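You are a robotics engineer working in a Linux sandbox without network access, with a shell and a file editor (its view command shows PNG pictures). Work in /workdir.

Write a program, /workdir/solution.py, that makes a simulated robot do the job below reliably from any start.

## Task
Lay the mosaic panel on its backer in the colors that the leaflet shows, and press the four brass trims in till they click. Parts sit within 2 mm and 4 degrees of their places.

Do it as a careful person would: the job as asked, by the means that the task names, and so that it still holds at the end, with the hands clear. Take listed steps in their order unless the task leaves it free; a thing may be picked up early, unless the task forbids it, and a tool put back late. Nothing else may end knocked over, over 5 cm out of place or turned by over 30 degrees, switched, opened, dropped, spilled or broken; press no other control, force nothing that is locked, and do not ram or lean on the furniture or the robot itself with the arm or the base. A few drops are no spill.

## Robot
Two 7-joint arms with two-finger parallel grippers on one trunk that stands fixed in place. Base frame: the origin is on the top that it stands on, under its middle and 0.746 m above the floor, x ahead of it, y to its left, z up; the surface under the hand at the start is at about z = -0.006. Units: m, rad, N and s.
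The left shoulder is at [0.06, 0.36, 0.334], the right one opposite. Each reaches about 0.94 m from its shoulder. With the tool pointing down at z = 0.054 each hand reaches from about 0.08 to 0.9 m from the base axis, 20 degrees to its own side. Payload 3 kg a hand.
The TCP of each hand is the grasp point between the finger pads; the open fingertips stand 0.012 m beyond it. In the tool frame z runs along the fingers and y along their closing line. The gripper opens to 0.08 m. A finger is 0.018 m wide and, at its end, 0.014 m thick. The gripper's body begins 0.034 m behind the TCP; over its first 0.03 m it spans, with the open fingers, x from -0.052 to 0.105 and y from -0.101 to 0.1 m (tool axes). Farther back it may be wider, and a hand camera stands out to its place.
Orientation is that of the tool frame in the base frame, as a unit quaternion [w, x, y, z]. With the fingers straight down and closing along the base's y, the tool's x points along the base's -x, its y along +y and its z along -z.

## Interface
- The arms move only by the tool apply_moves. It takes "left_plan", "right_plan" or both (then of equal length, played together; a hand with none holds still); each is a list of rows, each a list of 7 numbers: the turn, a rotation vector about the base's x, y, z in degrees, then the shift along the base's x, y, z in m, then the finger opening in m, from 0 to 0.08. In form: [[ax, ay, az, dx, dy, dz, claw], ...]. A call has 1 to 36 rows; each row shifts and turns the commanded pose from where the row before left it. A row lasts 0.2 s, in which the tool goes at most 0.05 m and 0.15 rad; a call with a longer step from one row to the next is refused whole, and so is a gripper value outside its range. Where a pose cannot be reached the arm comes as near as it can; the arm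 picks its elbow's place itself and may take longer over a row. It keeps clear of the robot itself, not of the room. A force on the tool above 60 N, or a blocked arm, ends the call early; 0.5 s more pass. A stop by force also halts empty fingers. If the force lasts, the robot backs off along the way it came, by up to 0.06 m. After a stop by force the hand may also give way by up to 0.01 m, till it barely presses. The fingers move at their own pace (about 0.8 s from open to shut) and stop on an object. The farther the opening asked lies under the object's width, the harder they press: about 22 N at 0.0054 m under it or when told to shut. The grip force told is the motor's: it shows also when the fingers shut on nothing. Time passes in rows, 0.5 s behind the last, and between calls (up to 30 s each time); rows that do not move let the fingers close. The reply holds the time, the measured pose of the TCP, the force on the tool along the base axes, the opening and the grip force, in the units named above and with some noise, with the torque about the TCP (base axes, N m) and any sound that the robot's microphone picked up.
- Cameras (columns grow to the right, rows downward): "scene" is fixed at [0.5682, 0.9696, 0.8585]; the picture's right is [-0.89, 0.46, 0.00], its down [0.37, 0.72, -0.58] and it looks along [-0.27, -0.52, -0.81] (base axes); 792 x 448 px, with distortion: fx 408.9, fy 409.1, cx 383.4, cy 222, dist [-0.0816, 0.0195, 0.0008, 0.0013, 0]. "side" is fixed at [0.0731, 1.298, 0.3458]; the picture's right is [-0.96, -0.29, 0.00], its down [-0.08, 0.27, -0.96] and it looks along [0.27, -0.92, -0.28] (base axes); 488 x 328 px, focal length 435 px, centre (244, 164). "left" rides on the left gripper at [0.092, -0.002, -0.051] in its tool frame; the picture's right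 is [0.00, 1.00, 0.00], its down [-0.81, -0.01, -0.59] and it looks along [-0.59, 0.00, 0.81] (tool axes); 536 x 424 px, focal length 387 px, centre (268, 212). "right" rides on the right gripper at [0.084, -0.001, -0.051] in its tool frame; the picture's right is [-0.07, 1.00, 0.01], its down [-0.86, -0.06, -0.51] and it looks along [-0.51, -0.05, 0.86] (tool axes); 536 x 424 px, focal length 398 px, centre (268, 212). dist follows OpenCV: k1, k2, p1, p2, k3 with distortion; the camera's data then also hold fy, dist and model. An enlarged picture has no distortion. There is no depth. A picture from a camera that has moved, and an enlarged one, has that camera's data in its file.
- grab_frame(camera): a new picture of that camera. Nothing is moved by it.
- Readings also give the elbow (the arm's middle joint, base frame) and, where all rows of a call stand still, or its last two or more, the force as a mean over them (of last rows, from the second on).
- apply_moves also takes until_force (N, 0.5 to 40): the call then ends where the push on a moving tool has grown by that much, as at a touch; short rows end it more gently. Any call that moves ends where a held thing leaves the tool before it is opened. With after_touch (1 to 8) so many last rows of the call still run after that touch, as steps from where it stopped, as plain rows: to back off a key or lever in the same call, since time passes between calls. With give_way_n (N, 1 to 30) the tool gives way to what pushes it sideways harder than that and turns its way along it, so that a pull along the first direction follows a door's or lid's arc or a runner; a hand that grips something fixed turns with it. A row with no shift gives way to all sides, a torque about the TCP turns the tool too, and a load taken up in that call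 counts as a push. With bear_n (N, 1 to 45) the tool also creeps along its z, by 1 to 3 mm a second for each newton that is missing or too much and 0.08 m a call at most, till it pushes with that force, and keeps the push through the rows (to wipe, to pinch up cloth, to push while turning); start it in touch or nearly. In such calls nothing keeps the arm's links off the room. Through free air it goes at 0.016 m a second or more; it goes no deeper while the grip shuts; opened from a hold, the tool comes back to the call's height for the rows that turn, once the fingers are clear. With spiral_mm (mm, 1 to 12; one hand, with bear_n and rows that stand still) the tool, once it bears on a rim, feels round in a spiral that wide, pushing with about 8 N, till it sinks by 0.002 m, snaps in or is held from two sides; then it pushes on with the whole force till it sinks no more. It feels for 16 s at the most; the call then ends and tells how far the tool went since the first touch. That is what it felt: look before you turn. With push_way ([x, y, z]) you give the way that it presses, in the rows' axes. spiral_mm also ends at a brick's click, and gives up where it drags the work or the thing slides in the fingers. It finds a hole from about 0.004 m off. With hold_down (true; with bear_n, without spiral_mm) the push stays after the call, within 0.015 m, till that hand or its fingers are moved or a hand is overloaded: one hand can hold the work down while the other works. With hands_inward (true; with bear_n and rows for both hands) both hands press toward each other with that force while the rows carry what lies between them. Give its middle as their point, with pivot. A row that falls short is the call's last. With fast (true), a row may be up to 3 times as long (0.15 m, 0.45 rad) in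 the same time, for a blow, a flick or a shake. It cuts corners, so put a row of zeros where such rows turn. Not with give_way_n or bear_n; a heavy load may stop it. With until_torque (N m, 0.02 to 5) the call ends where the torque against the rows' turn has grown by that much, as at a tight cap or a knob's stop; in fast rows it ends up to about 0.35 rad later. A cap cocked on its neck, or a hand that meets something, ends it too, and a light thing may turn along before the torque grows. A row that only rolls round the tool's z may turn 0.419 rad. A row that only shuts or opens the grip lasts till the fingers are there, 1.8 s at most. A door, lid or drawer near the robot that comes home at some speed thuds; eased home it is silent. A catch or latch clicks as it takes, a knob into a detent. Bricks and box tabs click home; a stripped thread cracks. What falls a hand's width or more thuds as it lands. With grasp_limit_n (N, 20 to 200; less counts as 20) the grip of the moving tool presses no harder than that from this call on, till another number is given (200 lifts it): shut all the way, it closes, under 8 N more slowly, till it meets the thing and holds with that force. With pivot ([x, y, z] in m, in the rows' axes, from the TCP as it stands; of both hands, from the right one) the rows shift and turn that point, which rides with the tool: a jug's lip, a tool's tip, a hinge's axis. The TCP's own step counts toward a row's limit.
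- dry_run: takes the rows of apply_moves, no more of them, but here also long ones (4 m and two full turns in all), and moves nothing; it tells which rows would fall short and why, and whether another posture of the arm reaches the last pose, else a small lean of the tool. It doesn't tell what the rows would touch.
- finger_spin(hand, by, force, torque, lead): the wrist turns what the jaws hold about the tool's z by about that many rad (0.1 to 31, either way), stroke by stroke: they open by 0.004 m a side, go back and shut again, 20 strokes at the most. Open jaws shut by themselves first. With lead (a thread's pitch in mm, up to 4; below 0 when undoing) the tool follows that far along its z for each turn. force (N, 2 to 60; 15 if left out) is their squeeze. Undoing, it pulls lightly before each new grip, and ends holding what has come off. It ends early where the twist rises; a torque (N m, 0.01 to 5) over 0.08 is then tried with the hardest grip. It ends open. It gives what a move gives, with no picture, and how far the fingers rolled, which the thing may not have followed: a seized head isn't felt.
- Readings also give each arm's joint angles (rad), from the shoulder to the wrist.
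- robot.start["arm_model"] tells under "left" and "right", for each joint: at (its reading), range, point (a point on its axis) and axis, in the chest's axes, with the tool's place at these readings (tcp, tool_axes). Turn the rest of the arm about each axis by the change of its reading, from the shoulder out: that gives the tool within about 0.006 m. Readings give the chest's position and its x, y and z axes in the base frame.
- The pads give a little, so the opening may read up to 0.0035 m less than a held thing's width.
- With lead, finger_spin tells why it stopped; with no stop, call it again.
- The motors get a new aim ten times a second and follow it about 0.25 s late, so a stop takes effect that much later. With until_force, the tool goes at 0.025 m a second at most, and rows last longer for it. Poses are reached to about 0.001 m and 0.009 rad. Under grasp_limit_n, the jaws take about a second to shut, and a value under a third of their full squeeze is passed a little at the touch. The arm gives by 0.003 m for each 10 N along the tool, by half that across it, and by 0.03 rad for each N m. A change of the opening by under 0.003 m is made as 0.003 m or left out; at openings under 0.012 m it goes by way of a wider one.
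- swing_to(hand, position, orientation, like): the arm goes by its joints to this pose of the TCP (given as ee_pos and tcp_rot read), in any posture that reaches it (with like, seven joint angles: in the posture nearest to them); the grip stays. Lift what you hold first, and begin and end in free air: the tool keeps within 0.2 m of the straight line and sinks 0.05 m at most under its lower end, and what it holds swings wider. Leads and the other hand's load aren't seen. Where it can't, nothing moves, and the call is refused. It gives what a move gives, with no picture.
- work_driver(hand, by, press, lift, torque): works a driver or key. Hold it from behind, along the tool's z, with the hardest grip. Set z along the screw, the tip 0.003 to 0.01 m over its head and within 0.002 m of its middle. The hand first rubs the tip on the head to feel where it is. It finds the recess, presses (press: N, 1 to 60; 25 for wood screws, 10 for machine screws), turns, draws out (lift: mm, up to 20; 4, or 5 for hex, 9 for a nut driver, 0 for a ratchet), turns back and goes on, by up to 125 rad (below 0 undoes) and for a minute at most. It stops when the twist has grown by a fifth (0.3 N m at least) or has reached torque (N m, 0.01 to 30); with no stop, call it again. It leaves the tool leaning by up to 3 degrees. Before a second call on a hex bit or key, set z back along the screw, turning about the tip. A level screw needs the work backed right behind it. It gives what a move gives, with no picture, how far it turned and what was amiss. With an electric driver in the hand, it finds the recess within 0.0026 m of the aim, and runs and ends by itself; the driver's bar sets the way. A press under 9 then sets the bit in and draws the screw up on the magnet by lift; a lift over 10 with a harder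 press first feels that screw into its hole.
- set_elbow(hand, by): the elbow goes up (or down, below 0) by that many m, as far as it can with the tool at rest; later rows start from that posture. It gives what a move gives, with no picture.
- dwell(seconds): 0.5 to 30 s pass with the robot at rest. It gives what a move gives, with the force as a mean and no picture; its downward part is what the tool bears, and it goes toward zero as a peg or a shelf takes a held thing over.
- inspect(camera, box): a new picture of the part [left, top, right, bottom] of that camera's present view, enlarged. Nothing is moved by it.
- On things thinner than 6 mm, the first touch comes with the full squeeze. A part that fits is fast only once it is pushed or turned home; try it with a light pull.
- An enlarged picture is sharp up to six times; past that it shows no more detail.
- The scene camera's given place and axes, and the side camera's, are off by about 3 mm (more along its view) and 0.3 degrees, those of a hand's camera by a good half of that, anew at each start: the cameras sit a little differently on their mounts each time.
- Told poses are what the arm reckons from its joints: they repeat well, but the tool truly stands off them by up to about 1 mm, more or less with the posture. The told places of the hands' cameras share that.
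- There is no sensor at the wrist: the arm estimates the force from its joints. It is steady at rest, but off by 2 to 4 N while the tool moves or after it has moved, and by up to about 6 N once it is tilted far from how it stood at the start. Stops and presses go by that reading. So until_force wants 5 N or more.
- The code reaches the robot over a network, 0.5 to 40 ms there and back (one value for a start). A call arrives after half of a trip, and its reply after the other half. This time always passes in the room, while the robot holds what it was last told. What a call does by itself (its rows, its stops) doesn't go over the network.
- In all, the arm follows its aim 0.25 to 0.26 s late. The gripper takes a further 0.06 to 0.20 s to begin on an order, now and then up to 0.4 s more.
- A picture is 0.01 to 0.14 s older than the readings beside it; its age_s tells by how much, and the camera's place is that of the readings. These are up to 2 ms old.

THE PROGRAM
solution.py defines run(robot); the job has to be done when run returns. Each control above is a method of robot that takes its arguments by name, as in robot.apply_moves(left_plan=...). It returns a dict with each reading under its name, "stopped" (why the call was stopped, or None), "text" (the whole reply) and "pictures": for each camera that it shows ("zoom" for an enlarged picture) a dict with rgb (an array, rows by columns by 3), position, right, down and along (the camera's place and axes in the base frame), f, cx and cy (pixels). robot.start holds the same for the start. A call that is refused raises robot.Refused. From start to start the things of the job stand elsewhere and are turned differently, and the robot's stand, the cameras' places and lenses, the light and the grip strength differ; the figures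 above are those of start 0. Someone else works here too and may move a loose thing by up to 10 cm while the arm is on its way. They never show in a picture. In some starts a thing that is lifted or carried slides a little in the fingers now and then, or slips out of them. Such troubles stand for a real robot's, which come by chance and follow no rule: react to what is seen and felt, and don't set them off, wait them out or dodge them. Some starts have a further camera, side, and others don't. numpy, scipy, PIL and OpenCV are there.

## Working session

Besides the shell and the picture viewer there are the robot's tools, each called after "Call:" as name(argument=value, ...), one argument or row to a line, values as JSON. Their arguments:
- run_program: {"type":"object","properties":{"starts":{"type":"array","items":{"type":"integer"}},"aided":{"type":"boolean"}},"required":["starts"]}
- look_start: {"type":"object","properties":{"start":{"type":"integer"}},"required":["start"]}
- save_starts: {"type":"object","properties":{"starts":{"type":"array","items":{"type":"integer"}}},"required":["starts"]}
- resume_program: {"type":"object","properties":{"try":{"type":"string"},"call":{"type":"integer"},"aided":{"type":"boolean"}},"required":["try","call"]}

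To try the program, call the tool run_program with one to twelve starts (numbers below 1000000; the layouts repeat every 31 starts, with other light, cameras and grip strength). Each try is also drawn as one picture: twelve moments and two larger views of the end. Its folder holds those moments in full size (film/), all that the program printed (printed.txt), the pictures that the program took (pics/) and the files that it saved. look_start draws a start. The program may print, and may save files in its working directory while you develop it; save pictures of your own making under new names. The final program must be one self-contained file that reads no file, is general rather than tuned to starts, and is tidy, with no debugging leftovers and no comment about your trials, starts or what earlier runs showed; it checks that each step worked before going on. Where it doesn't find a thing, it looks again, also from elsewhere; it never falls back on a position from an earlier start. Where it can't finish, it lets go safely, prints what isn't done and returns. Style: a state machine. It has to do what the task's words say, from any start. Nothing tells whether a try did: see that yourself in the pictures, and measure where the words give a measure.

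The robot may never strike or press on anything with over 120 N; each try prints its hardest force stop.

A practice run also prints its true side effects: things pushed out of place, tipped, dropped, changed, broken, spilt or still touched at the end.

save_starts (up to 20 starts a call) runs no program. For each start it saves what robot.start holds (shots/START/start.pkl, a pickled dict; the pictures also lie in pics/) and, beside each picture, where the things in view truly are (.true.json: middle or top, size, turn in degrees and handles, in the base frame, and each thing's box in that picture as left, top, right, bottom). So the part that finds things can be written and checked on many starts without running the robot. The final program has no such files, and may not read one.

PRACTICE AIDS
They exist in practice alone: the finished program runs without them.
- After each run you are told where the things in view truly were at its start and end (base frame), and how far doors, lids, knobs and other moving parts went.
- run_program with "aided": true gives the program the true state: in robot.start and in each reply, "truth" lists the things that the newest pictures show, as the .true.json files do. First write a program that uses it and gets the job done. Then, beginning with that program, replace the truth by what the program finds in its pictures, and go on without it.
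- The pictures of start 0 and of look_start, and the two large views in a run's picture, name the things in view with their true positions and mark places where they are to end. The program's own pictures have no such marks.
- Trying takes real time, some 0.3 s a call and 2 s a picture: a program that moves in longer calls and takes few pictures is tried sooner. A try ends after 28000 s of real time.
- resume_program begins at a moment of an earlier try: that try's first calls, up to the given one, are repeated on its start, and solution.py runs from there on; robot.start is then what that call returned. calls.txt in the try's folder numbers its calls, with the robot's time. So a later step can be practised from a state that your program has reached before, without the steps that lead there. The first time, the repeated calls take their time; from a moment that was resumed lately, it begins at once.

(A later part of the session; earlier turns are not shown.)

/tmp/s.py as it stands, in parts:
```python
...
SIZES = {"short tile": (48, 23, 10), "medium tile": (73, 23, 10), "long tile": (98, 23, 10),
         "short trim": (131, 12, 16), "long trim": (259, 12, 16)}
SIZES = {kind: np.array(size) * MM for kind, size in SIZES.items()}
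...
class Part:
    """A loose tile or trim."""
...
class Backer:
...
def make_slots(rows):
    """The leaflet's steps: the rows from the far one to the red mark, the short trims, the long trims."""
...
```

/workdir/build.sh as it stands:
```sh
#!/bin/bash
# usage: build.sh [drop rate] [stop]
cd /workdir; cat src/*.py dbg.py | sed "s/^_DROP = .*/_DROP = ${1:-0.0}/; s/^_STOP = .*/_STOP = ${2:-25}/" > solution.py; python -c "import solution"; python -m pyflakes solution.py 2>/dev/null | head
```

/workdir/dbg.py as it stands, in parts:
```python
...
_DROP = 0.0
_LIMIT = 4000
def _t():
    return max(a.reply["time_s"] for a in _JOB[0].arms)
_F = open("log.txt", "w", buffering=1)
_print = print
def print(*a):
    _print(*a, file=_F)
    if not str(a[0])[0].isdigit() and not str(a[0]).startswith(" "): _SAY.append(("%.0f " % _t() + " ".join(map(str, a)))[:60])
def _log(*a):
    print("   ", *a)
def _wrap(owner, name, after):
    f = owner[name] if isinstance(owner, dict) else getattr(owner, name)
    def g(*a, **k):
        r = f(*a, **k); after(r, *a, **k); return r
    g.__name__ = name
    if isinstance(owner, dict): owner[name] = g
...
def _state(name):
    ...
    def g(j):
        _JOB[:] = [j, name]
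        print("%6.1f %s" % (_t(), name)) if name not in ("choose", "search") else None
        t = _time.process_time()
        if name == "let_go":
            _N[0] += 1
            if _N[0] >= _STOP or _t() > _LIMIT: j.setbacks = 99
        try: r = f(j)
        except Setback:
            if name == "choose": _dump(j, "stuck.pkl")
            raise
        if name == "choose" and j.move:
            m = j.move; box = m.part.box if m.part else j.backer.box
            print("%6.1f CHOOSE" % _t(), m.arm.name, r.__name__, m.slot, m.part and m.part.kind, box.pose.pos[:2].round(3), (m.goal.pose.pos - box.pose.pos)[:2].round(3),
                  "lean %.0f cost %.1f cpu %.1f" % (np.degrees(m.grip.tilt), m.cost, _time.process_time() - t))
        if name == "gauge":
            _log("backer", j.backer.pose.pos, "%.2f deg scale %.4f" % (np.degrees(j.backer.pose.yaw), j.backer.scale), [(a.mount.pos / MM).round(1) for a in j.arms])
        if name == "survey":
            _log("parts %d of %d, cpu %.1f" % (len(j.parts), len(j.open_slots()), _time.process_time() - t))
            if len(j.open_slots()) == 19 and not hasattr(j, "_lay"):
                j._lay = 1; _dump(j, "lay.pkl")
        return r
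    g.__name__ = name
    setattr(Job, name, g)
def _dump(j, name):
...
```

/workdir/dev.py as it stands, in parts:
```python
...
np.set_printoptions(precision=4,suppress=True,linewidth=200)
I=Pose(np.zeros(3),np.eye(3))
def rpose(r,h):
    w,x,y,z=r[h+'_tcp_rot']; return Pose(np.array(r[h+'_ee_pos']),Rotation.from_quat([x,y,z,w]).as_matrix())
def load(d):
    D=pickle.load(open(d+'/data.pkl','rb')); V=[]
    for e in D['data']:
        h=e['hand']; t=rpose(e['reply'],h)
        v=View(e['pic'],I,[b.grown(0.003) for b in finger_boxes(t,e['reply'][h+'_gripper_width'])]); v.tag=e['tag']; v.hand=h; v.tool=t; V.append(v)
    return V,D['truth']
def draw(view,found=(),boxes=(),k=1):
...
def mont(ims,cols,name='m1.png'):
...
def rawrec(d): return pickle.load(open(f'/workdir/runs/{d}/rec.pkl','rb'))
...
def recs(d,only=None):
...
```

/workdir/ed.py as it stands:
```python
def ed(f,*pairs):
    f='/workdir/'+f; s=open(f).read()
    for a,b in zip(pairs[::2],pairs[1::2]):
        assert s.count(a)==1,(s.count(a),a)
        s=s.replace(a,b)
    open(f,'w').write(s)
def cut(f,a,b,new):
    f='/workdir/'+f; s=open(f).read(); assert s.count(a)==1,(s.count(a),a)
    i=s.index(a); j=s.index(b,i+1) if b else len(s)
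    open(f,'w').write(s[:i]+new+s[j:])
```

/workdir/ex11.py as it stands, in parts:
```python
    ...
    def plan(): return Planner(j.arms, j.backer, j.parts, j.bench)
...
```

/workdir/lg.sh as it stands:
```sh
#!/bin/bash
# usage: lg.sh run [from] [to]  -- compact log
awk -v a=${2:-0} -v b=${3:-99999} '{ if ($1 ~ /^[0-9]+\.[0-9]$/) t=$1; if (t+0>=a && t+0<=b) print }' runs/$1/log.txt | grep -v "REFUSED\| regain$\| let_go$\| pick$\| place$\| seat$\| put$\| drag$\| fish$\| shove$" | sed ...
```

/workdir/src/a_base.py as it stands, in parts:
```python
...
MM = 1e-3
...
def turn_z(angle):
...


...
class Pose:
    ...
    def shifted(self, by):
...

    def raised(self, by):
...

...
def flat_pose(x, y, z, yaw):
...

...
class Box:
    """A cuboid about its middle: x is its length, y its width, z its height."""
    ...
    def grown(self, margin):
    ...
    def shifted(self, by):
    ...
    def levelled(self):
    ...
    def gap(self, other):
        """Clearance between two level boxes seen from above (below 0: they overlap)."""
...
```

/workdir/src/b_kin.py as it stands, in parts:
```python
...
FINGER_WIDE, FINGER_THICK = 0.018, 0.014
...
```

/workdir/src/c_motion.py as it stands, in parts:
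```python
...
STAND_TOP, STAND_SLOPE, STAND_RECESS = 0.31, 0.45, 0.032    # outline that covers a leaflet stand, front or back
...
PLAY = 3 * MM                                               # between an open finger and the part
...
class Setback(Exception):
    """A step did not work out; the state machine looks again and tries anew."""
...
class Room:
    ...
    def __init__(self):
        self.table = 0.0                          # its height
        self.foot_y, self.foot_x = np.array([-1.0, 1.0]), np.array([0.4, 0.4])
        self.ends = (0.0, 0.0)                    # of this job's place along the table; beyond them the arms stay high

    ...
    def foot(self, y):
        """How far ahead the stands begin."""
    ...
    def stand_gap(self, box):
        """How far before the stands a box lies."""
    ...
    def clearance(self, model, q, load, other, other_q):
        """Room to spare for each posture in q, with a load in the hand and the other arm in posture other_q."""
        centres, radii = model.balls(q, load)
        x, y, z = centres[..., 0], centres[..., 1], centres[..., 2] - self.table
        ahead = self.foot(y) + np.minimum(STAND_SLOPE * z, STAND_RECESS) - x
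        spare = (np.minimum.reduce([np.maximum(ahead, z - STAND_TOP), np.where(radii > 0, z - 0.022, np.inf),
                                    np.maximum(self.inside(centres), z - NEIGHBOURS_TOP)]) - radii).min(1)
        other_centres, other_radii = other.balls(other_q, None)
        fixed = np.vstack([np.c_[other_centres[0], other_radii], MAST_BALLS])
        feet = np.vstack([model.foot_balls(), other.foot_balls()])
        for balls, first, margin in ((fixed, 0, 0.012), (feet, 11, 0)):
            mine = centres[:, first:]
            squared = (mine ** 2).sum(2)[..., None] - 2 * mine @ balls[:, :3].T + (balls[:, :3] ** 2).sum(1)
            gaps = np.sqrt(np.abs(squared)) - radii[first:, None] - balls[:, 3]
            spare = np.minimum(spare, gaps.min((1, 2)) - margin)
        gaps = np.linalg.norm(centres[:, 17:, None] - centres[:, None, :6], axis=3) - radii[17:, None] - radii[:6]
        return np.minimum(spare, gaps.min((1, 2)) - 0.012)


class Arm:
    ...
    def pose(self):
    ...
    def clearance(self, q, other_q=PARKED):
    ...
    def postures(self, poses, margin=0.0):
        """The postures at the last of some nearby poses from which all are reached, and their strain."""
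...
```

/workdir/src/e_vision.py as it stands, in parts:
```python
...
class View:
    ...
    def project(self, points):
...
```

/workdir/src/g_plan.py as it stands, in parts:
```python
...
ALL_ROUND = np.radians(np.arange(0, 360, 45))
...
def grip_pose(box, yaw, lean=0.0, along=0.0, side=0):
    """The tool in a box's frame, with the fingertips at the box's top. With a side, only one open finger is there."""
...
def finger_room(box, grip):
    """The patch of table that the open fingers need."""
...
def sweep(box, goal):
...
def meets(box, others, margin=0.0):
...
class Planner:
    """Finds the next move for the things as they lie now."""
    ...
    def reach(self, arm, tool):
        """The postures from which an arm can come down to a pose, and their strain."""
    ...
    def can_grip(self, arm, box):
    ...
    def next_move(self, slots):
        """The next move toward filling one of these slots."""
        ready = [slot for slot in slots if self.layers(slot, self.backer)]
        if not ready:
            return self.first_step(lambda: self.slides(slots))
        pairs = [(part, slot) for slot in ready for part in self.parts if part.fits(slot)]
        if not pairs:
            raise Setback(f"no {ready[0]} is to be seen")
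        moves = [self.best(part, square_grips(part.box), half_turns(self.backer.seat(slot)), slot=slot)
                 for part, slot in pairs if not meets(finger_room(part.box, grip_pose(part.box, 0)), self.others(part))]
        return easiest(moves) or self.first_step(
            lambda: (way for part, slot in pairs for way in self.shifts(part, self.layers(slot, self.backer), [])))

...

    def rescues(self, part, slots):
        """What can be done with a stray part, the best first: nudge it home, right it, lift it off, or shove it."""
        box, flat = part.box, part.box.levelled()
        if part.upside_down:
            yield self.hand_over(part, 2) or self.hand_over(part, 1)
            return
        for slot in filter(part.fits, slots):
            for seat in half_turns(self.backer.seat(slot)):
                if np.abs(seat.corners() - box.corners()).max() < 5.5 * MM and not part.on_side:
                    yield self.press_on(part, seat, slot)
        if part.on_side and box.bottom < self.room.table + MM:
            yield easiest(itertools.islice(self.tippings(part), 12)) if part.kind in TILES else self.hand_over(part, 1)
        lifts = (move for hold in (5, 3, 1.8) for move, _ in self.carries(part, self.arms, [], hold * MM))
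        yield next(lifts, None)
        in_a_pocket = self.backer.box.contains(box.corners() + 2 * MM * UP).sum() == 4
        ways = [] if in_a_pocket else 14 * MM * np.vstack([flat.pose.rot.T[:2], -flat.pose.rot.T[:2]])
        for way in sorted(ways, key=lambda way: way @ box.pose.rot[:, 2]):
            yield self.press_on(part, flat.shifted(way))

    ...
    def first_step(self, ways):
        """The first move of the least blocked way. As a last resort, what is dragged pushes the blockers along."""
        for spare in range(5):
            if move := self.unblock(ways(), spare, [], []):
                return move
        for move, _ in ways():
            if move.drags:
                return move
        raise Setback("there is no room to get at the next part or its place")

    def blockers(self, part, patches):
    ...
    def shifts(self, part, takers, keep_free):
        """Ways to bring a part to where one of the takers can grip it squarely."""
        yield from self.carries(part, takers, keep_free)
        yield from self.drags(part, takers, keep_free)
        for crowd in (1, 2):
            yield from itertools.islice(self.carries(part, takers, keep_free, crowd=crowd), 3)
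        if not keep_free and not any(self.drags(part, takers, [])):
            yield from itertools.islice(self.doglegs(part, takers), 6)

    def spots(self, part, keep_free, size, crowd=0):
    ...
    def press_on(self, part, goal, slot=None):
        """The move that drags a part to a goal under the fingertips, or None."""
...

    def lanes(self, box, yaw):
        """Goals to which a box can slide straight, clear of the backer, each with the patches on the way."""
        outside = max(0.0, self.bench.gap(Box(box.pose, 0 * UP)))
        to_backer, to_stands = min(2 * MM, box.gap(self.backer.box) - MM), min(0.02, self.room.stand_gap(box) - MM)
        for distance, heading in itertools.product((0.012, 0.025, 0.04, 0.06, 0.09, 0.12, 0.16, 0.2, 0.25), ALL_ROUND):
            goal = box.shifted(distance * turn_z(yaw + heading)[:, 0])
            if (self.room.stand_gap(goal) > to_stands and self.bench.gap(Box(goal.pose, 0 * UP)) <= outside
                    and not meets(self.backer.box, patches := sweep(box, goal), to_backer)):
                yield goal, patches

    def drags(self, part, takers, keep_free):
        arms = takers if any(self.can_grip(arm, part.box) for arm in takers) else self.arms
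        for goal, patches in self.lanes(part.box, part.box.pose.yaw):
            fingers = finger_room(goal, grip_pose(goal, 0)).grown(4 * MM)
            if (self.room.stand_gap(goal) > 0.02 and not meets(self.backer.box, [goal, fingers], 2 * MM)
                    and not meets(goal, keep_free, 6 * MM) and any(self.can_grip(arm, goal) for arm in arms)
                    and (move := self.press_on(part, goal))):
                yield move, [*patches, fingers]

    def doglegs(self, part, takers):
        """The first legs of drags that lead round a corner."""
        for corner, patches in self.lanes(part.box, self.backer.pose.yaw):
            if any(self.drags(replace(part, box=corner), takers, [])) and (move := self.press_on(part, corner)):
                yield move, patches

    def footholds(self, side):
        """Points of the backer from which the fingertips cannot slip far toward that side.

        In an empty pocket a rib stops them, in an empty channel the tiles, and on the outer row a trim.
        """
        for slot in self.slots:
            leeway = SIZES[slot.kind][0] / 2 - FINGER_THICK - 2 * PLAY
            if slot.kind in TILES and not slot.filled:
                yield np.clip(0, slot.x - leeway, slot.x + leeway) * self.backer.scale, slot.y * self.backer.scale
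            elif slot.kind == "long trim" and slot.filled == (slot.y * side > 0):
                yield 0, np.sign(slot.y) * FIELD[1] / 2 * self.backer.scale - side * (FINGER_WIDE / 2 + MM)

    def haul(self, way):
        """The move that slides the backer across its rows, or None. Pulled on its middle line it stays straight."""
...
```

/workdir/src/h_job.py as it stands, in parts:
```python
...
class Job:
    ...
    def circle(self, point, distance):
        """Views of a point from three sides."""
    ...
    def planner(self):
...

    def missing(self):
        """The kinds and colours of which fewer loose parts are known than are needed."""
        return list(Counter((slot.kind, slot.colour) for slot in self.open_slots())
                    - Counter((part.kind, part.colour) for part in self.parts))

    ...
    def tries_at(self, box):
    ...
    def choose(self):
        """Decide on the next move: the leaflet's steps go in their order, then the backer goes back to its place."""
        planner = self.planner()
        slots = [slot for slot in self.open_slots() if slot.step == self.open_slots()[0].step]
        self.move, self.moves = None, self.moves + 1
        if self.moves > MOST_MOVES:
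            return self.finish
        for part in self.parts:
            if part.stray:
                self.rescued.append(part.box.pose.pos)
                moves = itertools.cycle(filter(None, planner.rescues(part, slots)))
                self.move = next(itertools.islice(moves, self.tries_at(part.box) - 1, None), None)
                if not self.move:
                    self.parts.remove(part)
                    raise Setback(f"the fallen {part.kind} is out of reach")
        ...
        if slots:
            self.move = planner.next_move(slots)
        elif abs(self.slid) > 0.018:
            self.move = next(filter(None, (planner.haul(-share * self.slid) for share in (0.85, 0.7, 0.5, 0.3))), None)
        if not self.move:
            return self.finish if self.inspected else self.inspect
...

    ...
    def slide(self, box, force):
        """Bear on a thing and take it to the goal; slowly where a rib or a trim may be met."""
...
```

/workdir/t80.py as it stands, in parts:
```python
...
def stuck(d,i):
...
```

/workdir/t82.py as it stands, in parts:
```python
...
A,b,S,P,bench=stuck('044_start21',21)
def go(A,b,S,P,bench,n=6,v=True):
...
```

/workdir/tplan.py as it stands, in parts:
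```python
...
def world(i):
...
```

```bash
cd /workdir && PYTHONPATH=. python - <<'E'
from ed import *
cut('src/g_plan.py','    def drags(self, part, takers, keep_free):','    def footholds(self, side):','''    def straight_drags(self, part, takers, keep_free):
        arms = takers if any(self.can_grip(arm, part.box) for arm in takers) else self.arms
        for goal, patches in self.lanes(part.box, part.box.pose.yaw):
            fingers = finger_room(goal, grip_pose(goal, 0)).grown(4 * MM)
            if (self.room.stand_gap(goal) > 0.02 and not meets(self.backer.box, [goal, fingers], 2 * MM)
                    and not meets(goal, keep_free, 6 * MM) and any(self.can_grip(arm, goal) for arm in arms)
                    and (move := self.press_on(part, goal))):
                yield move, [*patches, fingers]

    def drags(self, part, takers, keep_free):
        """Ways to drag a part to where it can be gripped: straight there or, failing that, first to a corner."""
        yield from self.straight_drags(part, takers, keep_free)
        if not keep_free and not any(self.straight_drags(part, takers, [])):
            yield from itertools.islice(((move, patches) for corner, patches in self.lanes(part.box, self.backer.pose.yaw)
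                                         if (move := self.press_on(part, corner))
                                         and any(self.straight_drags(replace(part, box=corner), takers, []))), 6)

''')
ed('src/g_plan.py','''        if not keep_free and not any(self.drags(part, takers, [])):
            yield from itertools.islice(self.doglegs(part, takers), 6)
''','',
'''            yield from itertools.islice(((move, patches) for corner, patches in self.lanes(part.box, self.backer.pose.yaw)
                                         if (move := self.press_on(part, corner))
                                         and any(self.straight_drags(replace(part, box=corner), takers, []))), 6)
''','''            for corner, patches in self.lanes(part.box, self.backer.pose.yaw):
                move = self.press_on(part, corner)
                if move and any(self.straight_drags(replace(part, box=corner), takers, [])):
                    yield move, patches
''',
'''        """What can be done with a stray part, the best first: nudge it home, right it, lift it off, or shove it."""
        box, flat = part.box, part.box.levelled()
''','''        """What can be done with a stray part, the best first: nudge it home, right it, lift, drag or shove it."""
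        box, flat, on_table = part.box, part.box.levelled(), part.box.bottom < self.room.table + MM and part.on_side
''',
'''        if part.on_side and box.bottom < self.room.table + MM:
''','''        if on_table:
''',
'''        yield next(lifts, None)
''','''        yield next(lifts, None)
        if on_table:
            drags = itertools.islice(self.drags(part, self.arms, []), 20)
            yield min(drags, key=lambda way: len(self.blockers(part, way[1])), default=[None])[0]
''',
'''        for way in sorted(ways, key=lambda way: way @ box.pose.rot[:, 2]):
''','''        outward = box.pose.pos - self.backer.pose.pos
        for way in sorted(ways, key=lambda way: way @ (box.pose.rot[:, 2] + 0.12 * outward / np.linalg.norm(outward))):
''')
E
cat > t84.py <<'E'
from t82 import *
O=pickle.load(open('o83.pkl','rb'))
def snap(s):
    i,f,parts,bk,k=s; A,b,P,bench=world(i); S=make_slots(ROWS0)
    for x,y in zip(S,f): x.filled=y
    b=Backer(flat_pose(*bk[:4]),bk[4]); P=[Part(p[0],Box(flat_pose(*p[2:]),SIZES[p[0]]*b.scale),p[1]) for p in parts]
    return A,b,S,P,bench,P[k]
if __name__=='__main__':
  for o in O:
    if o[1]=='FAIL' and (o[0] in (11,19) or o[3][0]==0.204 or o[3][0]==0.178):
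        print(o[:5]); A,b,S,P,bench,p=snap(o[5]); t=time.time(); go(A,b,S,P,bench); pl=Planner(A,b,S,P,bench)
        m=pl.press_on(p,p.box); print('press',m and (m.arm.name,np.degrees(m.grip.tilt),m.opening),'%.0fs'%(time.time()-t),b.pose.pos,np.degrees(b.pose.yaw))
        print([((g.pose.pos-p.box.pose.pos)[:2].round(3).tolist(),bool(pl.press_on(p,g))) for g,_ in pl.lanes(p.box,b.pose.yaw)][:12])
E
python t84.py
```

```text
(1, 'FAIL', 'short trim', [0.204, -0.532], 'yaw 143 stand 0.166 backer 0.241 step 7 moves 0 t 282')
FAIL there is no room to get at the next part or its place
press None 23s [ 0.3277 -0.1195 -0.006 ] -92.74368575557499
[([0.009, 0.008], False), ([0.001, 0.012], False), ([-0.008, 0.009], False), ([-0.012, 0.001], False), ([0.019, 0.017], False), ([0.001, 0.025], False), ([-0.017, 0.019], False), ([-0.025, 0.001], False), ([0.03, 0.027], False), ([0.002, 0.04], False), ([-0.027, 0.03], False), ([-0.04, 0.002], False)]
(11, 'FAIL', 'medium tile', [0.48, -0.142], 'yaw 90 stand 0.012 backer 0.005 step 4 moves 2 t 2')
left carry brown short tile of step 4 brown short tile [ 0.357 -0.268] [-0.023  0.3  ] lean 0 cost 0.8 0.3s
press ('left', np.float64(18.000000000000007), 0.0) 1s [ 0.3502 -0.0556 -0.0055] -79.26998474224872
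[([0.002, -0.012], True), ([-0.002, 0.012], True), ([-0.005, 0.025], True), ([-0.007, 0.039], True), ([-0.011, 0.059], True), ([-0.017, 0.088], True), ([-0.022, 0.118], True), ([-0.03, 0.157], True), ([-0.037, 0.197], True), ([-0.047, 0.246], True)]
(10, 'FAIL', 'short tile', [0.178, -0.36], 'yaw 65 stand 0.247 backer 0.095 step 3 moves 3 t 259')
right carry None black long tile [0.374 0.089] [-0.044  0.017] lean 0 cost 0.3 13.0s
left drag None brown long tile [0.422 0.08 ] [-0.024  0.006] lean 0 cost 0.2 1.4s
right carry brown long tile of step 3 brown long tile [0.397 0.086] [-0.051 -0.223] lean 0 cost 0.7 0.1s
press None 21s [ 0.3205 -0.1227 -0.0014] -93.86228821005814
[([-0.001, -0.012], False), ([0.008, -0.009], False), ([0.012, -0.001], False), ([0.009, 0.008], False), ([0.001, 0.012], False), ([-0.008, 0.009], False), ([-0.012, 0.001], False), ([-0.009, -0.008], False), ([-0.002, -0.025], False), ([0.016, -0.019], False), ([0.025, -0.002], False), ([0.019, 0.016], False)]
(19, 'FAIL', 'long tile', [0.476, 0.01], 'yaw 91 stand 0.017 backer 0.001 step 2 moves 2 t 1')
left carry brown medium tile of step 2 brown medium tile [ 0.297 -0.322] [0.105 0.142] lean 0 cost 0.5 0.3s
press ('left', np.float64(0.0), 0.0) 0s [ 0.3556 -0.0952 -0.005 ] -96.34992985462296
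[([0.001, 0.012], True)]
```

```bash
cd /workdir && PYTHONPATH=. python - <<'E'
from ed import *
ed('src/g_plan.py','''    def lanes(self, box, yaw):''','''    def lanes(self, box, headings):''',
'''min(0.02, self.room.stand_gap(box) - MM)
        for distance, heading in itertools.product((0.012, 0.025, 0.04, 0.06, 0.09, 0.12, 0.16, 0.2, 0.25), ALL_ROUND):
            goal = box.shifted(distance * turn_z(yaw + heading)[:, 0])''','''min(8 * MM, self.room.stand_gap(box) - MM)
        for distance, heading in itertools.product((0.012, 0.025, 0.04, 0.06, 0.09, 0.12, 0.16, 0.2, 0.25), headings):
            goal = box.shifted(distance * turn_z(heading)[:, 0])''',
'self.lanes(part.box, part.box.pose.yaw):','self.lanes(part.box, part.box.pose.yaw + ALL_ROUND):',
'''            for corner, patches in self.lanes(part.box, self.backer.pose.yaw):
''','''            headings = np.append(part.box.pose.yaw + ALL_ROUND, self.backer.pose.yaw + ALL_ROUND)
            for corner, patches in self.lanes(part.box, headings):
''')
E
cat > t85.py <<'E'
from t84 import *
for o in O:
    if o[1]=='FAIL' and o[0] in (11,19):
        print(o[:5]); A,b,S,P,bench,p=snap(o[5])
        for k in range(9):
            oo=[s for s in S if not s.filled]; t=time.time()
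            try: m=Planner(A,b,S,P,bench).next_move([s for s in oo if s.step==oo[0].step])
            except Setback as e: print('FAIL',e); break
            box=m.part.box if m.part else b.box
            print(m.arm.name,'drag' if m.drags else 'carry',m.slot,m.part and (m.part.colour+' '+m.part.kind),box.pose.pos[:2].round(3),(m.goal.pose.pos-box.pose.pos)[:2].round(3),'lean %.0f cost %.1f'%(np.degrees(m.grip.tilt),m.cost),'%.1fs'%(time.time()-t))
            if m.slot: m.slot.filled=True; P.remove(m.part)
            elif m.part: m.part.box=m.goal
            else: b=Backer(b.pose.shifted(m.goal.pose.pos-box.pose.pos),b.scale)
            if p not in P: break
# on-side trim
A,b,S,P,bench=stuck('045_start223',6); z=b.pose.pos[2]; size=(SIZES['long trim']*b.scale)[[0,2,1]]
for x,y,yaw in ((0.453,-0.115,84),(0.484,0.075,89)):
  p=Part('long trim',Box(flat_pose(x,y,z+size[2]/2,np.radians(yaw)),size),'brass',stray=True); P=[p]
  for k in range(4):
    t=time.time(); m=next(filter(None,Planner(A,b,S,P,bench).rescues(p,[s for s in S if not s.filled])),None)
    print(m and (m.arm.name,m.drags,bool(m.then),(m.goal.pose.pos-p.box.pose.pos).round(3),np.degrees(m.grip.tilt)),'%.1fs'%(time.time()-t),A[0].room.stand_gap(p.box))
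    if not m or m.then: break
    p.box=m.goal
E
python t85.py
```

```text
(11, 'FAIL', 'medium tile', [0.48, -0.142], 'yaw 90 stand 0.012 backer 0.005 step 4 moves 2 t 2')
left carry brown short tile of step 4 brown short tile [ 0.357 -0.268] [-0.023  0.3  ] lean 0 cost 0.8 0.3s
right carry black long tile of step 4 black long tile [0.288 0.291] [ 0.074 -0.41 ] lean 0 cost 0.9 0.1s
left drag None white medium tile [ 0.48  -0.142] [ 0.001 -0.09 ] lean 18 cost 0.5 2.8s
right carry None white medium tile [ 0.481 -0.232] [-0.051 -0.028] lean 0 cost 0.3 0.8s
right carry white medium tile of step 4 white medium tile [ 0.43  -0.259] [-0.085  0.229] lean 0 cost 0.7 0.1s
(19, 'FAIL', 'long tile', [0.476, 0.01], 'yaw 91 stand 0.017 backer 0.001 step 2 moves 2 t 1')
left carry brown medium tile of step 2 brown medium tile [ 0.297 -0.322] [0.105 0.142] lean 0 cost 0.5 0.3s
left carry black short tile of step 2 black short tile [ 0.366 -0.302] [0.044 0.187] lean 0 cost 0.6 0.1s
left drag None black long tile [0.467 0.14 ] [-0.031  0.025] lean 0 cost 0.2 10.6s
left drag None white long tile [0.476 0.01 ] [-0.002  0.09 ] lean 0 cost 0.2 5.3s
right carry None black long tile [0.436 0.165] [-0.046 -0.574] lean 0 cost 1.0 2.3s
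left drag None white long tile [0.474 0.1  ] [-0.04  -0.001] lean 0 cost 0.2 1.3s
left carry white long tile of step 2 white long tile [0.434 0.099] [-0.015 -0.135] lean 0 cost 0.4 0.1s
('left', True, False, array([-0.025,  0.003,  0.   ]), np.float64(18.000000000000007)) 10.5s 0.007225933864922984
('right', True, False, array([-0.026, -0.249,  0.   ]), np.float64(0.0)) 0.3s 0.032088981249129844
('right', False, True, array([-0.102,  0.302,  0.174]), np.float64(0.0)) 1.8s 0.06173811309978389
None 7.2s -0.009383751276193397
```

```bash
cd /workdir && sed -n '/^def find_stands/,/^def find_ends/p' src/*.py; cat > t86.py <<'E'
from t80 import *
A,b,S,P,bench=stuck('045_start223',6); room=A[0].room
R=rawrec('045_start223'); V=recs(R,[107,108,166,167,168,246]); ims=[]
for v in V:
    im=draw(v); y=np.linspace(-0.3,0.4,100); p=v.project(np.c_[room.foot(y),y,0*y+room.table])
    for q in p:
        if np.abs(q).max()<2000: cv2.circle(im,tuple(q.astype(int).tolist()),1,(0,0,255),-1)
    ims.append(im)
mont(ims,3)
E
python t86.py
```

```text
def find_stands(views, backer):
    """The line where the mat ends at the feet of the stands, as arrays of y and x."""
    step, (x, y, table) = 3 * MM, backer.pose.pos
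    points = grid(flat_pose(x + 0.14, y, table, 0), 0.16, 0.54, step)
    feet = []
    for view in views:
        shade = np.log((view.colours(points) + 1) / mat_colour(view, backer))
        other = (shade[..., 0] - shade[..., 1] > 0.12) | (np.abs(shade[..., 1]) > 0.5)
        seen = view.sees(points, [backer.box])
        stand = ndimage.binary_opening(ndimage.binary_fill_holes(other & seen), np.ones((16, 16)))
        first = stand.argmax(1)
        before = np.arange(len(first)), np.maximum(first - 2, 0)
        feet.append(np.where((first > 2) & view.sees(points[before]), points[0, first, 0], np.nan))
    feet = np.array(feet)
    known = np.isfinite(feet).any(0)
    if known.sum() < 30:
        raise Setback("the leaflet stands were not seen")
    foot_y, foot_x = points[known, 0, 1], np.nanmedian(feet[:, known], 0)
    slope = np.median((foot_x[25:] - foot_x[:-25]) / (foot_y[25:] - foot_y[:-25]))
    beyond = foot_x - slope * foot_y
    beyond = np.clip(ndimage.median_filter(beyond, 15), *np.median(beyond) + [-0.04, 0.04])
    foot_y, beyond = np.r_[y - 2, foot_y, y + 2], np.pad(ndimage.minimum_filter(beyond, 25), 1, "minimum")
    return foot_y, slope * foot_y + beyond - step


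def find_ends(views, backer, room):
```

View /workdir/m1.png

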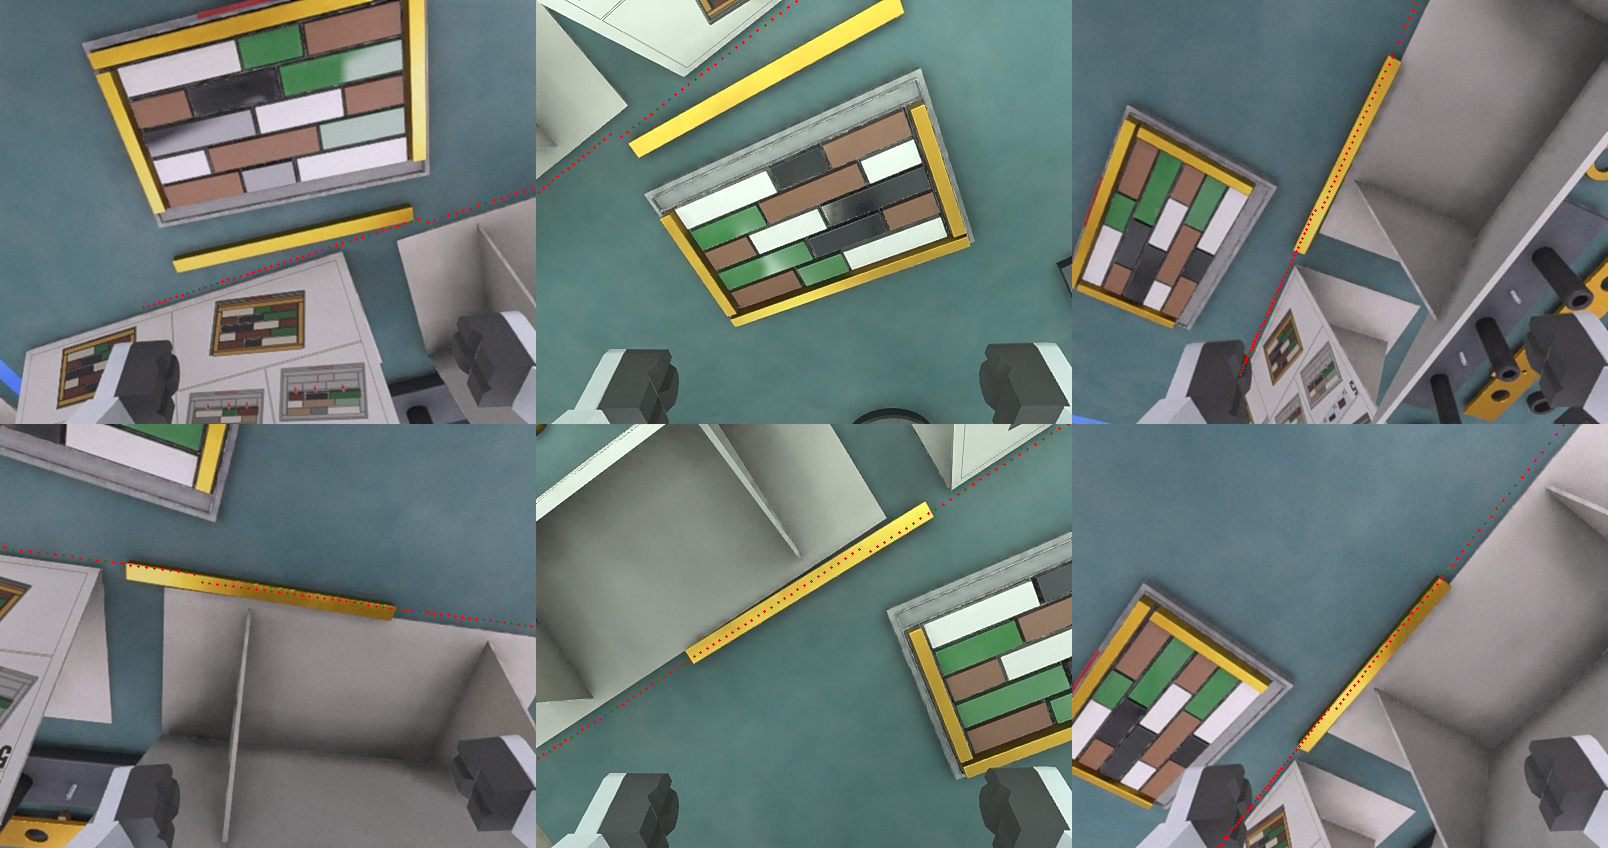

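```bash
cd /workdir && PYTHONPATH=. python - <<'E'
from ed import *
ed('src/c_motion.py','''        self.ends = (0.0, 0.0) ''','''        self.leeway = 0.0                         # so much of the margin before the stands is given up
        self.ends = (0.0, 0.0) ''',
'ahead = self.foot(y) + np.minimum(STAND_SLOPE * z, STAND_RECESS) - x','ahead = self.foot(y) + np.minimum(STAND_SLOPE * z, STAND_RECESS) + self.leeway - x')
ed('src/g_plan.py','''        for move, _ in ways():
            if move.drags:
                return move
        raise Setback("there is no room to get at the next part or its place")
''','''        return next((move for move, _ in ways() if move.drags), None)
''',
'''        """The next move toward filling one of these slots."""''','''        """The next move toward filling one of these slots, or None."""''',
'''        ways = [] if in_a_pocket else 14''','''        ways = [] if in_a_pocket or on_table else 14''',
'''    def rescues(self, part, slots):''','''    def rescue(self, part, slots, tried):
        """The next move for a stray part after so many that failed, or None."""
        return next(itertools.islice(itertools.cycle(filter(None, self.rescues(part, slots))), tried, None), None)

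    def rescues(self, part, slots):''')
ed('src/h_job.py','''    def missing(self):''','''    def plan(self, method, *args):
        """A move by one of the planner's methods, or None. The margin before the stands is given up only in need."""
        for leeway in (0, 5 * MM, 10 * MM):
            self.room.leeway = leeway
            if move := method(self.planner(), *args):
                return move
        self.room.leeway = 0.0
        return None

    def missing(self):''',
'''        planner = self.planner()
        slots = [slot for''','''        slots = [slot for''',
'''                self.rescued.append(part.box.pose.pos)
                moves = itertools.cycle(filter(None, planner.rescues(part, slots)))
                self.move = next(itertools.islice(moves, self.tries_at(part.box) - 1, None), None)
''','''                self.move = self.plan(Planner.rescue, part, slots, self.tries_at(part.box))
                self.rescued.append(part.box.pose.pos)
''',
'''            self.move = planner.next_move(slots)
        elif abs(self.slid) > 0.018:
            self.move = next(filter(None, (planner.haul(-share * self.slid) for share in (0.85, 0.7, 0.5, 0.3))), None)
''','''            self.move = self.plan(Planner.next_move, slots)
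            if not self.move:
                raise Setback("there is no room to get at the next part or its place")
        elif abs(self.slid) > 0.018:
            self.move = next(filter(None, map(self.planner().haul, np.array([-0.85, -0.7, -0.5]) * self.slid)), None)
''')
E
sed -i 's/-0.7, -0.5\]/-0.6, -0.4]/' src/h_job.py
./lg.sh 045_start228 | grep "drag None None\|finish\|gauge" ; ./lg.sh 045_start228 | tail -12;  ./lg.sh 045_start207 975 1200 | grep -v "touch\|width"
```

```text
 41.1 gauge
gauge: the backer was not seen well enough to gauge the camera
 107.9 gauge
1112.0 CHOOSE left drag None None [ 0.352 -0.069] [-0.017 -0.003] lean 0 cost -0.1 cpu 0.5
1185.8 finish
 #92 box 0.73 d [ 0. -0.1 0.3] [ 0. -0. 0.]
 #92 backer 0.88 d [-0. -0.1 -0.1] 0.03 deg
 touch 25.9 over table, 9.5 over lowest
1153.6 latch
 touch 29.1 over table, 4.4 over lowest
 press 14 0.7 [-2.5, 5.3, 9.4]
 heard snap | stopped None
 press 28 -0.1 [-7.2, 8.5, 21.4]
1159.9 inspect
 #93 backer 0.87 d [ 0.5 0.5 -0. ] -0.00 deg
1185.8 finish
The mosaic is laid and all four trims have clicked.
 #74 backer 0.79 d [ 0.2 -0.4 0. ] -0.02 deg
 #77 stray brass 259 0.82 ([0.169, 0.298, 0.007]), 'yaw 84 tilt 8 h 16')
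1026.0 CHOOSE left pick None long trim [0.224 0.372] [0.026 0.155] lean 0 cost 2.8 cpu 1.1
 #78 box 0.97 d [-0.1 -0.4 0. ] [ 0. 0. -0.2]
1076.0 CHOOSE left pick brass long trim of step 8 long trim [0.25 0.526] [ 0.03 -0.188] lean 0 cost 4.3 cpu 0.2
 #79 box 0.96 d [ 0.3 -1. 0. ] [ 0. -0. -0.1]
 #80 box 0.73 d [0. 0. 0.] [-0. 0. -0.]
 #80 backer 0.81 d [-1.2 1.3 -0.3] 0.18 deg
1108.6 latch
 press 14 1.5 [0.3, 1.8, 21.5]
 heard snap | stopped None
 press 28 0.2 [0.2, 0.1, 26.2]
1115.2 CHOOSE left drag None None [0.354 0.337] [-0.037 0.001] lean 0 cost 1.3 cpu 0.6
 #81 backer 0.80 d [1. 0.2 0. ] -0.50 deg
 #82 backer 0.80 d [ 7.1 -0.1 0. ] 0.48 deg
1141.4 CHOOSE right pick None long trim [0.169 0.298] [ 0.021 -0.092] lean 0 cost 0.7 cpu 2.0
pick: the brass long trim is not where it was
 #84 backer 0.78 d [-0.1 0.3 0. ] -0.01 deg
 #87 stray brass 259 0.83 ([0.169, 0.298, 0.007]), 'yaw 84 tilt 8 h 16')
```

```bash
cd /workdir && PYTHONPATH=. python - <<'E'
from ed import *
ed('dev.py','I=Pose(np.zeros(3),np.eye(3))\n','''I=Pose(np.zeros(3),np.eye(3))
_nm=Planner.next_move
def _next(self,slots):
    for l in (0,5*MM,10*MM):
        self.room.leeway=l; self.known={}
        if m:=_nm(self,slots): return m
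    self.room.leeway=0; raise Setback('no room')
Planner.next_move=_next
''')
ed('dbg.py','''                j._lay = 1; _dump(j, "lay.pkl")
''','''                j._lay = 1; _dump(j, "lay.pkl")
                if _PUSH: _push(j)
''','_LIMIT = 4000\n','''_LIMIT = 4000
_PUSH = 0
def _push(j):
    n = 0
    for part in sorted(j.parts, key=lambda p: j.room.stand_gap(p.box) - 0.1 * ("trim" in p.kind)):
        j.room.leeway = 10 * MM; pl = j.planner()
        for over in (6, 3, 0, -3):
            goal = part.box.shifted(np.array([j.room.stand_gap(part.box) + over * MM, 0, 0]))
            if pl.blockers(part, sweep(part.box, goal)) or meets(j.backer.box, sweep(part.box, goal)): continue
            if m := pl.press_on(part, goal):
                j.move = m; j.slide(part.box, 8); part.box = goal; n += 1
                _log("PUSHED", part.colour, part.kind, goal.pose.pos.round(3), over, "lean %.0f" % np.degrees(m.grip.tilt), m.opening); break
        if n >= _PUSH: break
    j.move = None
''','"lean %.0f cost %.1f cpu %.1f" % (np.degrees(m.grip.tilt), m.cost, _time.process_time() - t))','"lean %.0f cost %.1f cpu %.1f" % (np.degrees(m.grip.tilt), m.cost, _time.process_time() - t), "LEEWAY" * int(j.room.leeway > 0))')
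ed('build.sh','s/^_STOP = .*/_STOP = ${2:-25}/"','s/^_STOP = .*/_STOP = ${2:-25}/; s/^_PUSH = .*/_PUSH = ${3:-0}/"')
ed('t85.py',"m=next(filter(None,Planner(A,b,S,P,bench).rescues(p,[s for s in S if not s.filled])),None)","m=next(filter(None,(Planner(A,b,S,P,bench).rescue(p,[s for s in S if not s.filled],0) for A[0].room.leeway in (0,.005,.01))),None)","if o[1]=='FAIL' and o[0] in (11,19)","if 0")
E
python t85.py; ./build.sh 0 25 4
```

```text
('left', True, False, array([-0.025,  0.003,  0.   ]), np.float64(18.000000000000007)) 10.1s 0.007225933864922984
('right', True, False, array([-0.026, -0.249,  0.   ]), np.float64(0.0)) 0.3s 0.032088981249129844
('right', False, True, array([-0.102,  0.302,  0.174]), np.float64(0.0)) 1.9s 0.06173811309978389
None 36.1s -0.009383751276193397
```

```bash
cd /workdir && cat > t87.py <<'E'
from t80 import *
A,b,S,P,bench=stuck('045_start223',6); z=b.pose.pos[2]; size=(SIZES['long trim']*b.scale)[[0,2,1]]; room=A[0].room
print(room.foot(np.array([-0.05,0,0.075,0.15,0.2])))
for side,lean in itertools.product((0,1),(-45,-35,-28,-20,0,18,22,25)):
    best=[]
    for yaw in ALL_ROUND:
        for x in np.arange(0.5,0.44,-0.002):
            box=Box(flat_pose(x,0.075,z+size[2]/2,np.radians(89)),size); pl=Planner(A,b,S,[],bench)
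            if any(len(pl.reach(a,box.pose*grip_pose(box,yaw,np.radians(lean),0,side))[0]) for a in A): best.append((round(x,3).item(),int(np.degrees(yaw)))); break
    print(side,lean,sorted(best)[::-1][:3])
E
python t87.py
```

```text
[0.4811 0.4802 0.4854 0.4843 0.4841]
0 -45 []
0 -35 [(0.454, 270), (0.444, 315), (0.444, 225)]
0 -28 []
0 -20 []
0 0 [(0.454, 90)]
0 18 [(0.478, 90)]
0 22 []
0 25 []
1 -45 []
1 -35 [(0.472, 225), (0.458, 270)]
1 -28 [(0.468, 225), (0.444, 270)]
1 -20 [(0.462, 225), (0.442, 180)]
1 0 [(0.452, 90), (0.448, 135), (0.446, 225)]
1 18 [(0.478, 90), (0.462, 135), (0.442, 180)]
1 22 []
1 25 []
```

```bash
cd /workdir && cat > t88.py <<'E'
from t80 import *
A,b,S,P,bench=stuck('045_start223',6); z=b.pose.pos[2]; size=(SIZES['long trim']*b.scale)[[0,2,1]]; room=A[0].room
p=Part('long trim',Box(flat_pose(0.484,0.075,z+size[2]/2,np.radians(89)),size),'brass',stray=True); room.leeway=0.01; pl=Planner(A,b,S,[p],bench)
print([((g.pose.pos-p.box.pose.pos)[:2].round(3).tolist(),bool(pl.press_on(p,g))) for g,_ in pl.lanes(p.box,p.box.pose.yaw+ALL_ROUND)][:20])
for a in A:
    t=p.box.pose*grip_pose(p.box,np.pi/2,np.radians(18)); q=a.model.postures(t.raised(-0.004)); print(a.name,len(q),a.clearance(q),pl.reach(a,t)[1])
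E
python t88.py; grep -n "leeway" src/*.py
```

```text
[([0.0, 0.012], True), ([-0.008, 0.009], True), ([-0.012, 0.0], True), ([-0.009, -0.008], True), ([-0.0, -0.012], True), ([-0.017, 0.018], True), ([-0.025, 0.0], True), ([-0.018, -0.017], True), ([-0.0, -0.025], True), ([-0.028, 0.029], True), ([-0.04, 0.001], True), ([-0.029, -0.028], True), ([-0.001, -0.04], True), ([-0.042, 0.043], True), ([-0.043, -0.042], True), ([-0.001, -0.06], True), ([-0.002, -0.09], True), ([-0.002, -0.12], True), ([-0.003, -0.16], False), ([-0.003, -0.2], True)]
left 11 [ 0.005   0.005  -0.0078 -0.0494  0.005  -0.0516 -0.0441 -0.0432  0.005  -0.0004 -0.0286] [0.2246 0.1979 6.7627 0.4153]
right 8 [ 0.0022  0.005  -0.024  -0.0452 -0.0074 -0.0296 -0.0363  0.005 ] [0.1102 0.1634 0.5552]
src/c_motion.py:49:        self.leeway = 0.0                         # so much of the margin before the stands is given up
src/c_motion.py:75:        ahead = self.foot(y) + np.minimum(STAND_SLOPE * z, STAND_RECESS) + self.leeway - x
src/g_plan.py:322:            leeway = SIZES[slot.kind][0] / 2 - FINGER_THICK - 2 * PLAY
src/g_plan.py:324:                yield np.clip(0, slot.x - leeway, slot.x + leeway) * self.backer.scale, slot.y * self.backer.scale
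src/h_job.py:103:        for leeway in (0, 5 * MM, 10 * MM):
src/h_job.py:104:            self.room.leeway = leeway
src/h_job.py:107:        self.room.leeway = 0.0
```

```bash
cd /workdir && PYTHONPATH=. python - <<'E'
from ed import *
ed('src/g_plan.py','''            headings = np.append(part.box.pose.yaw + ALL_ROUND, self.backer.pose.yaw + ALL_ROUND)
''','''            headings = np.append(part.box.pose.yaw + ALL_ROUND, self.backer.pose.yaw + np.radians(range(0, 360, 15)))
''','min(8 * MM, self.room.stand_gap(box) - MM)','min(8 * MM, self.room.stand_gap(box) - PLAY)',
'''            leeway = SIZES[slot.kind][0] / 2 - FINGER_THICK - 2 * PLAY
''','''            free = SIZES[slot.kind][0] / 2 - FINGER_THICK - 2 * PLAY
''','slot.x - leeway, slot.x + leeway','slot.x - free, slot.x + free',
'''        to_backer, to_stands = min(2 * MM, box.gap(self.backer.box) - MM), min(8 * MM, self.room.stand_gap(box) - PLAY)
''','''        to_backer = min(2 * MM, box.gap(self.backer.box) - MM)
        to_stands = min(8 * MM, self.room.stand_gap(box) - 3 * MM)
''')
E
python t85.py; ./build.sh 0 25 4; (python tplan.py 0 1 2 3 4 5 6 7 8 9 10 11 12 > o1.txt 2>&1 &); python tplan.py 13 14 15 16 17 18 19 20 21 23 27 28 29 > o2.txt 2>&1; sleep 45; cat o1.txt o2.txt | grep -v "step" | paste - - | cut -c1-150
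```

```text
('left', True, False, array([-0.025,  0.003,  0.   ]), np.float64(18.000000000000007)) 17.3s 0.007225933864922984
('right', True, False, array([-0.026, -0.249,  0.   ]), np.float64(0.0)) 0.4s 0.032088981249129844
('right', False, True, array([-0.102,  0.302,  0.174]), np.float64(0.0)) 2.1s 0.06173811309978389
('right', True, False, array([0.   , 0.025, 0.   ]), np.float64(18.70052558672871)) 38.8s -0.009383751276193397
('right', True, False, array([-0.083,  0.086,  0.   ]), np.float64(18.000000000000007)) 10.9s -0.01091998528470367
('right', False, True, array([-0.101, -0.245,  0.174]), np.float64(0.0)) 6.0s 0.07071260364956322
0 [ 0.408   0.3647 -0.0054] gap 0.017 19	  slid -0.047 ['0.05/0', '0.05/0', '0.05/0']  extra 8 left 0 23s
1 [ 0.3545 -0.1209 -0.0056] gap 0.015 19	  slid -0.054 ['0.06/0', '0.06/0', '0.06/0']  extra 12 left 0 36s
2 [ 0.3613  0.4154 -0.0092] gap 0.011 19	  slid -0.060 ['0.06/0', '0.06/0', '0.06/0']  extra 11 left 0 23s
3 [ 0.405   0.4602 -0.0009] gap 0.013 19	  slid -0.064 ['0.06/0', '0.06/0', '0.06/0']  extra 9 left 0 28s
4 [ 0.372  -0.0978 -0.0069] gap 0.041 19	  slid -0.027 ['0.06/0', '0.06/0', '0.06/0']  extra 7 left 0 12s
5 [ 0.3744  0.0403 -0.0023] gap 0.038 19	  slid -0.034 ['0.05/0', '0.05/0', '0.05/0']  extra 7 left 0 24s
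6 [ 0.3695 -0.0941 -0.0089] gap 0.018 19	  slid -0.034 ['0.05/0', '0.05/0', '0.05/0']  extra 11 left 0 46s
7 [ 0.3695 -0.079  -0.0027] gap 0.014 19	  slid -0.054 ['0.06/0', '0.06/0', '0.06/0']  extra 8 left 0 29s
8 [ 0.4049  0.4    -0.0044] gap 0.013 19	  slid -0.054 ['0.06/0', '0.06/0', '0.06/0']  extra 9 left 0 20s
9 [ 0.3551 -0.0575 -0.0026] gap 0.011 19	  slid -0.054 ['0.06/0', '0.06/0', '0.06/0']  extra 10 left 0 17s
10 [ 0.3474 -0.1245 -0.0014] gap 0.023 19	  slid -0.054 ['0.06/0', '0.06/0', '0.06/0']  extra 11 left 0 67s
11 [ 0.3528 -0.0695 -0.006 ] gap 0.043 19	  slid -0.017 ['0.06/0', '0.06/0', '0.06/0']  extra 7 left 0 14s
12 [ 0.3957  0.3963 -0.0021] gap 0.015 19	  slid -0.054 ['0.06/0', '0.06/0', '0.06/0']  extra 9 left 0 41s
13 [ 0.3502  0.116  -0.0059] gap 0.021 19	  slid -0.044 ['0.06/0', '0.06/0', '0.06/0']  extra 14 left 0 48s
14 [ 0.4005  0.3977 -0.0093] gap 0.022 19	  slid -0.044 ['0.06/0', '0.06/0', '0.06/0']  extra 9 left 0 56s
15 [ 0.3746 -0.0347 -0.0042] gap 0.016 19	  slid -0.054 ['0.06/0', '0.06/0', '0.06/0']  extra 10 left 0 23s
16 [ 0.3794 -0.0364 -0.0057] gap 0.011 19	  slid -0.054 ['0.06/0', '0.06/0', '0.06/0']  extra 10 left 0 33s
17 [ 0.3724 -0.0223 -0.0071] gap 0.036 19	  slid -0.044 ['0.06/0', '0.06/0', '0.06/0']  extra 10 left 0 33s
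18 [ 0.3844 -0.0437 -0.0079] gap 0.014 19	  slid -0.054 ['0.06/0', '0.06/0', '0.06/0']  extra 10 left 0 49s
19 [ 0.3924 -0.0993 -0.005 ] gap 0.011 19	  slid -0.054 ['0.06/0', '0.06/0', '0.06/0']  extra 8 left 0 16s
20 [ 0.3806 -0.0608 -0.0018] gap 0.030 19	  slid -0.044 ['0.06/0', '0.06/0', '0.06/0']  extra 10 left 0 19s
21 [ 0.344   0.3365 -0.008 ] gap 0.035 19	  slid -0.030 ['0.06/0', '0.06/0', '0.06/0']  extra 7 left 0 10s
23 [ 0.3575 -0.     -0.0085] gap 0.011 19	  slid -0.054 ['0.05/0', '0.05/0', '0.05/0']  extra 13 left 0 42s
27 [ 0.3754  0.1002 -0.0016] gap 0.014 19	  slid -0.034 ['0.06/0', '0.06/0', '0.06/0']  extra 10 left 0 72s
28 [ 0.3704 -0.0616 -0.0036] gap 0.009 19	  slid -0.064 ['0.05/0', '0.05/0', '0.05/0']  extra 11 left 0 20s
29 [ 0.3702  0.0184 -0.0077] gap 0.017 19	  slid -0.054 ['0.06/0', '0.06/0', '0.06/0']  extra 11 left 0 19s
```

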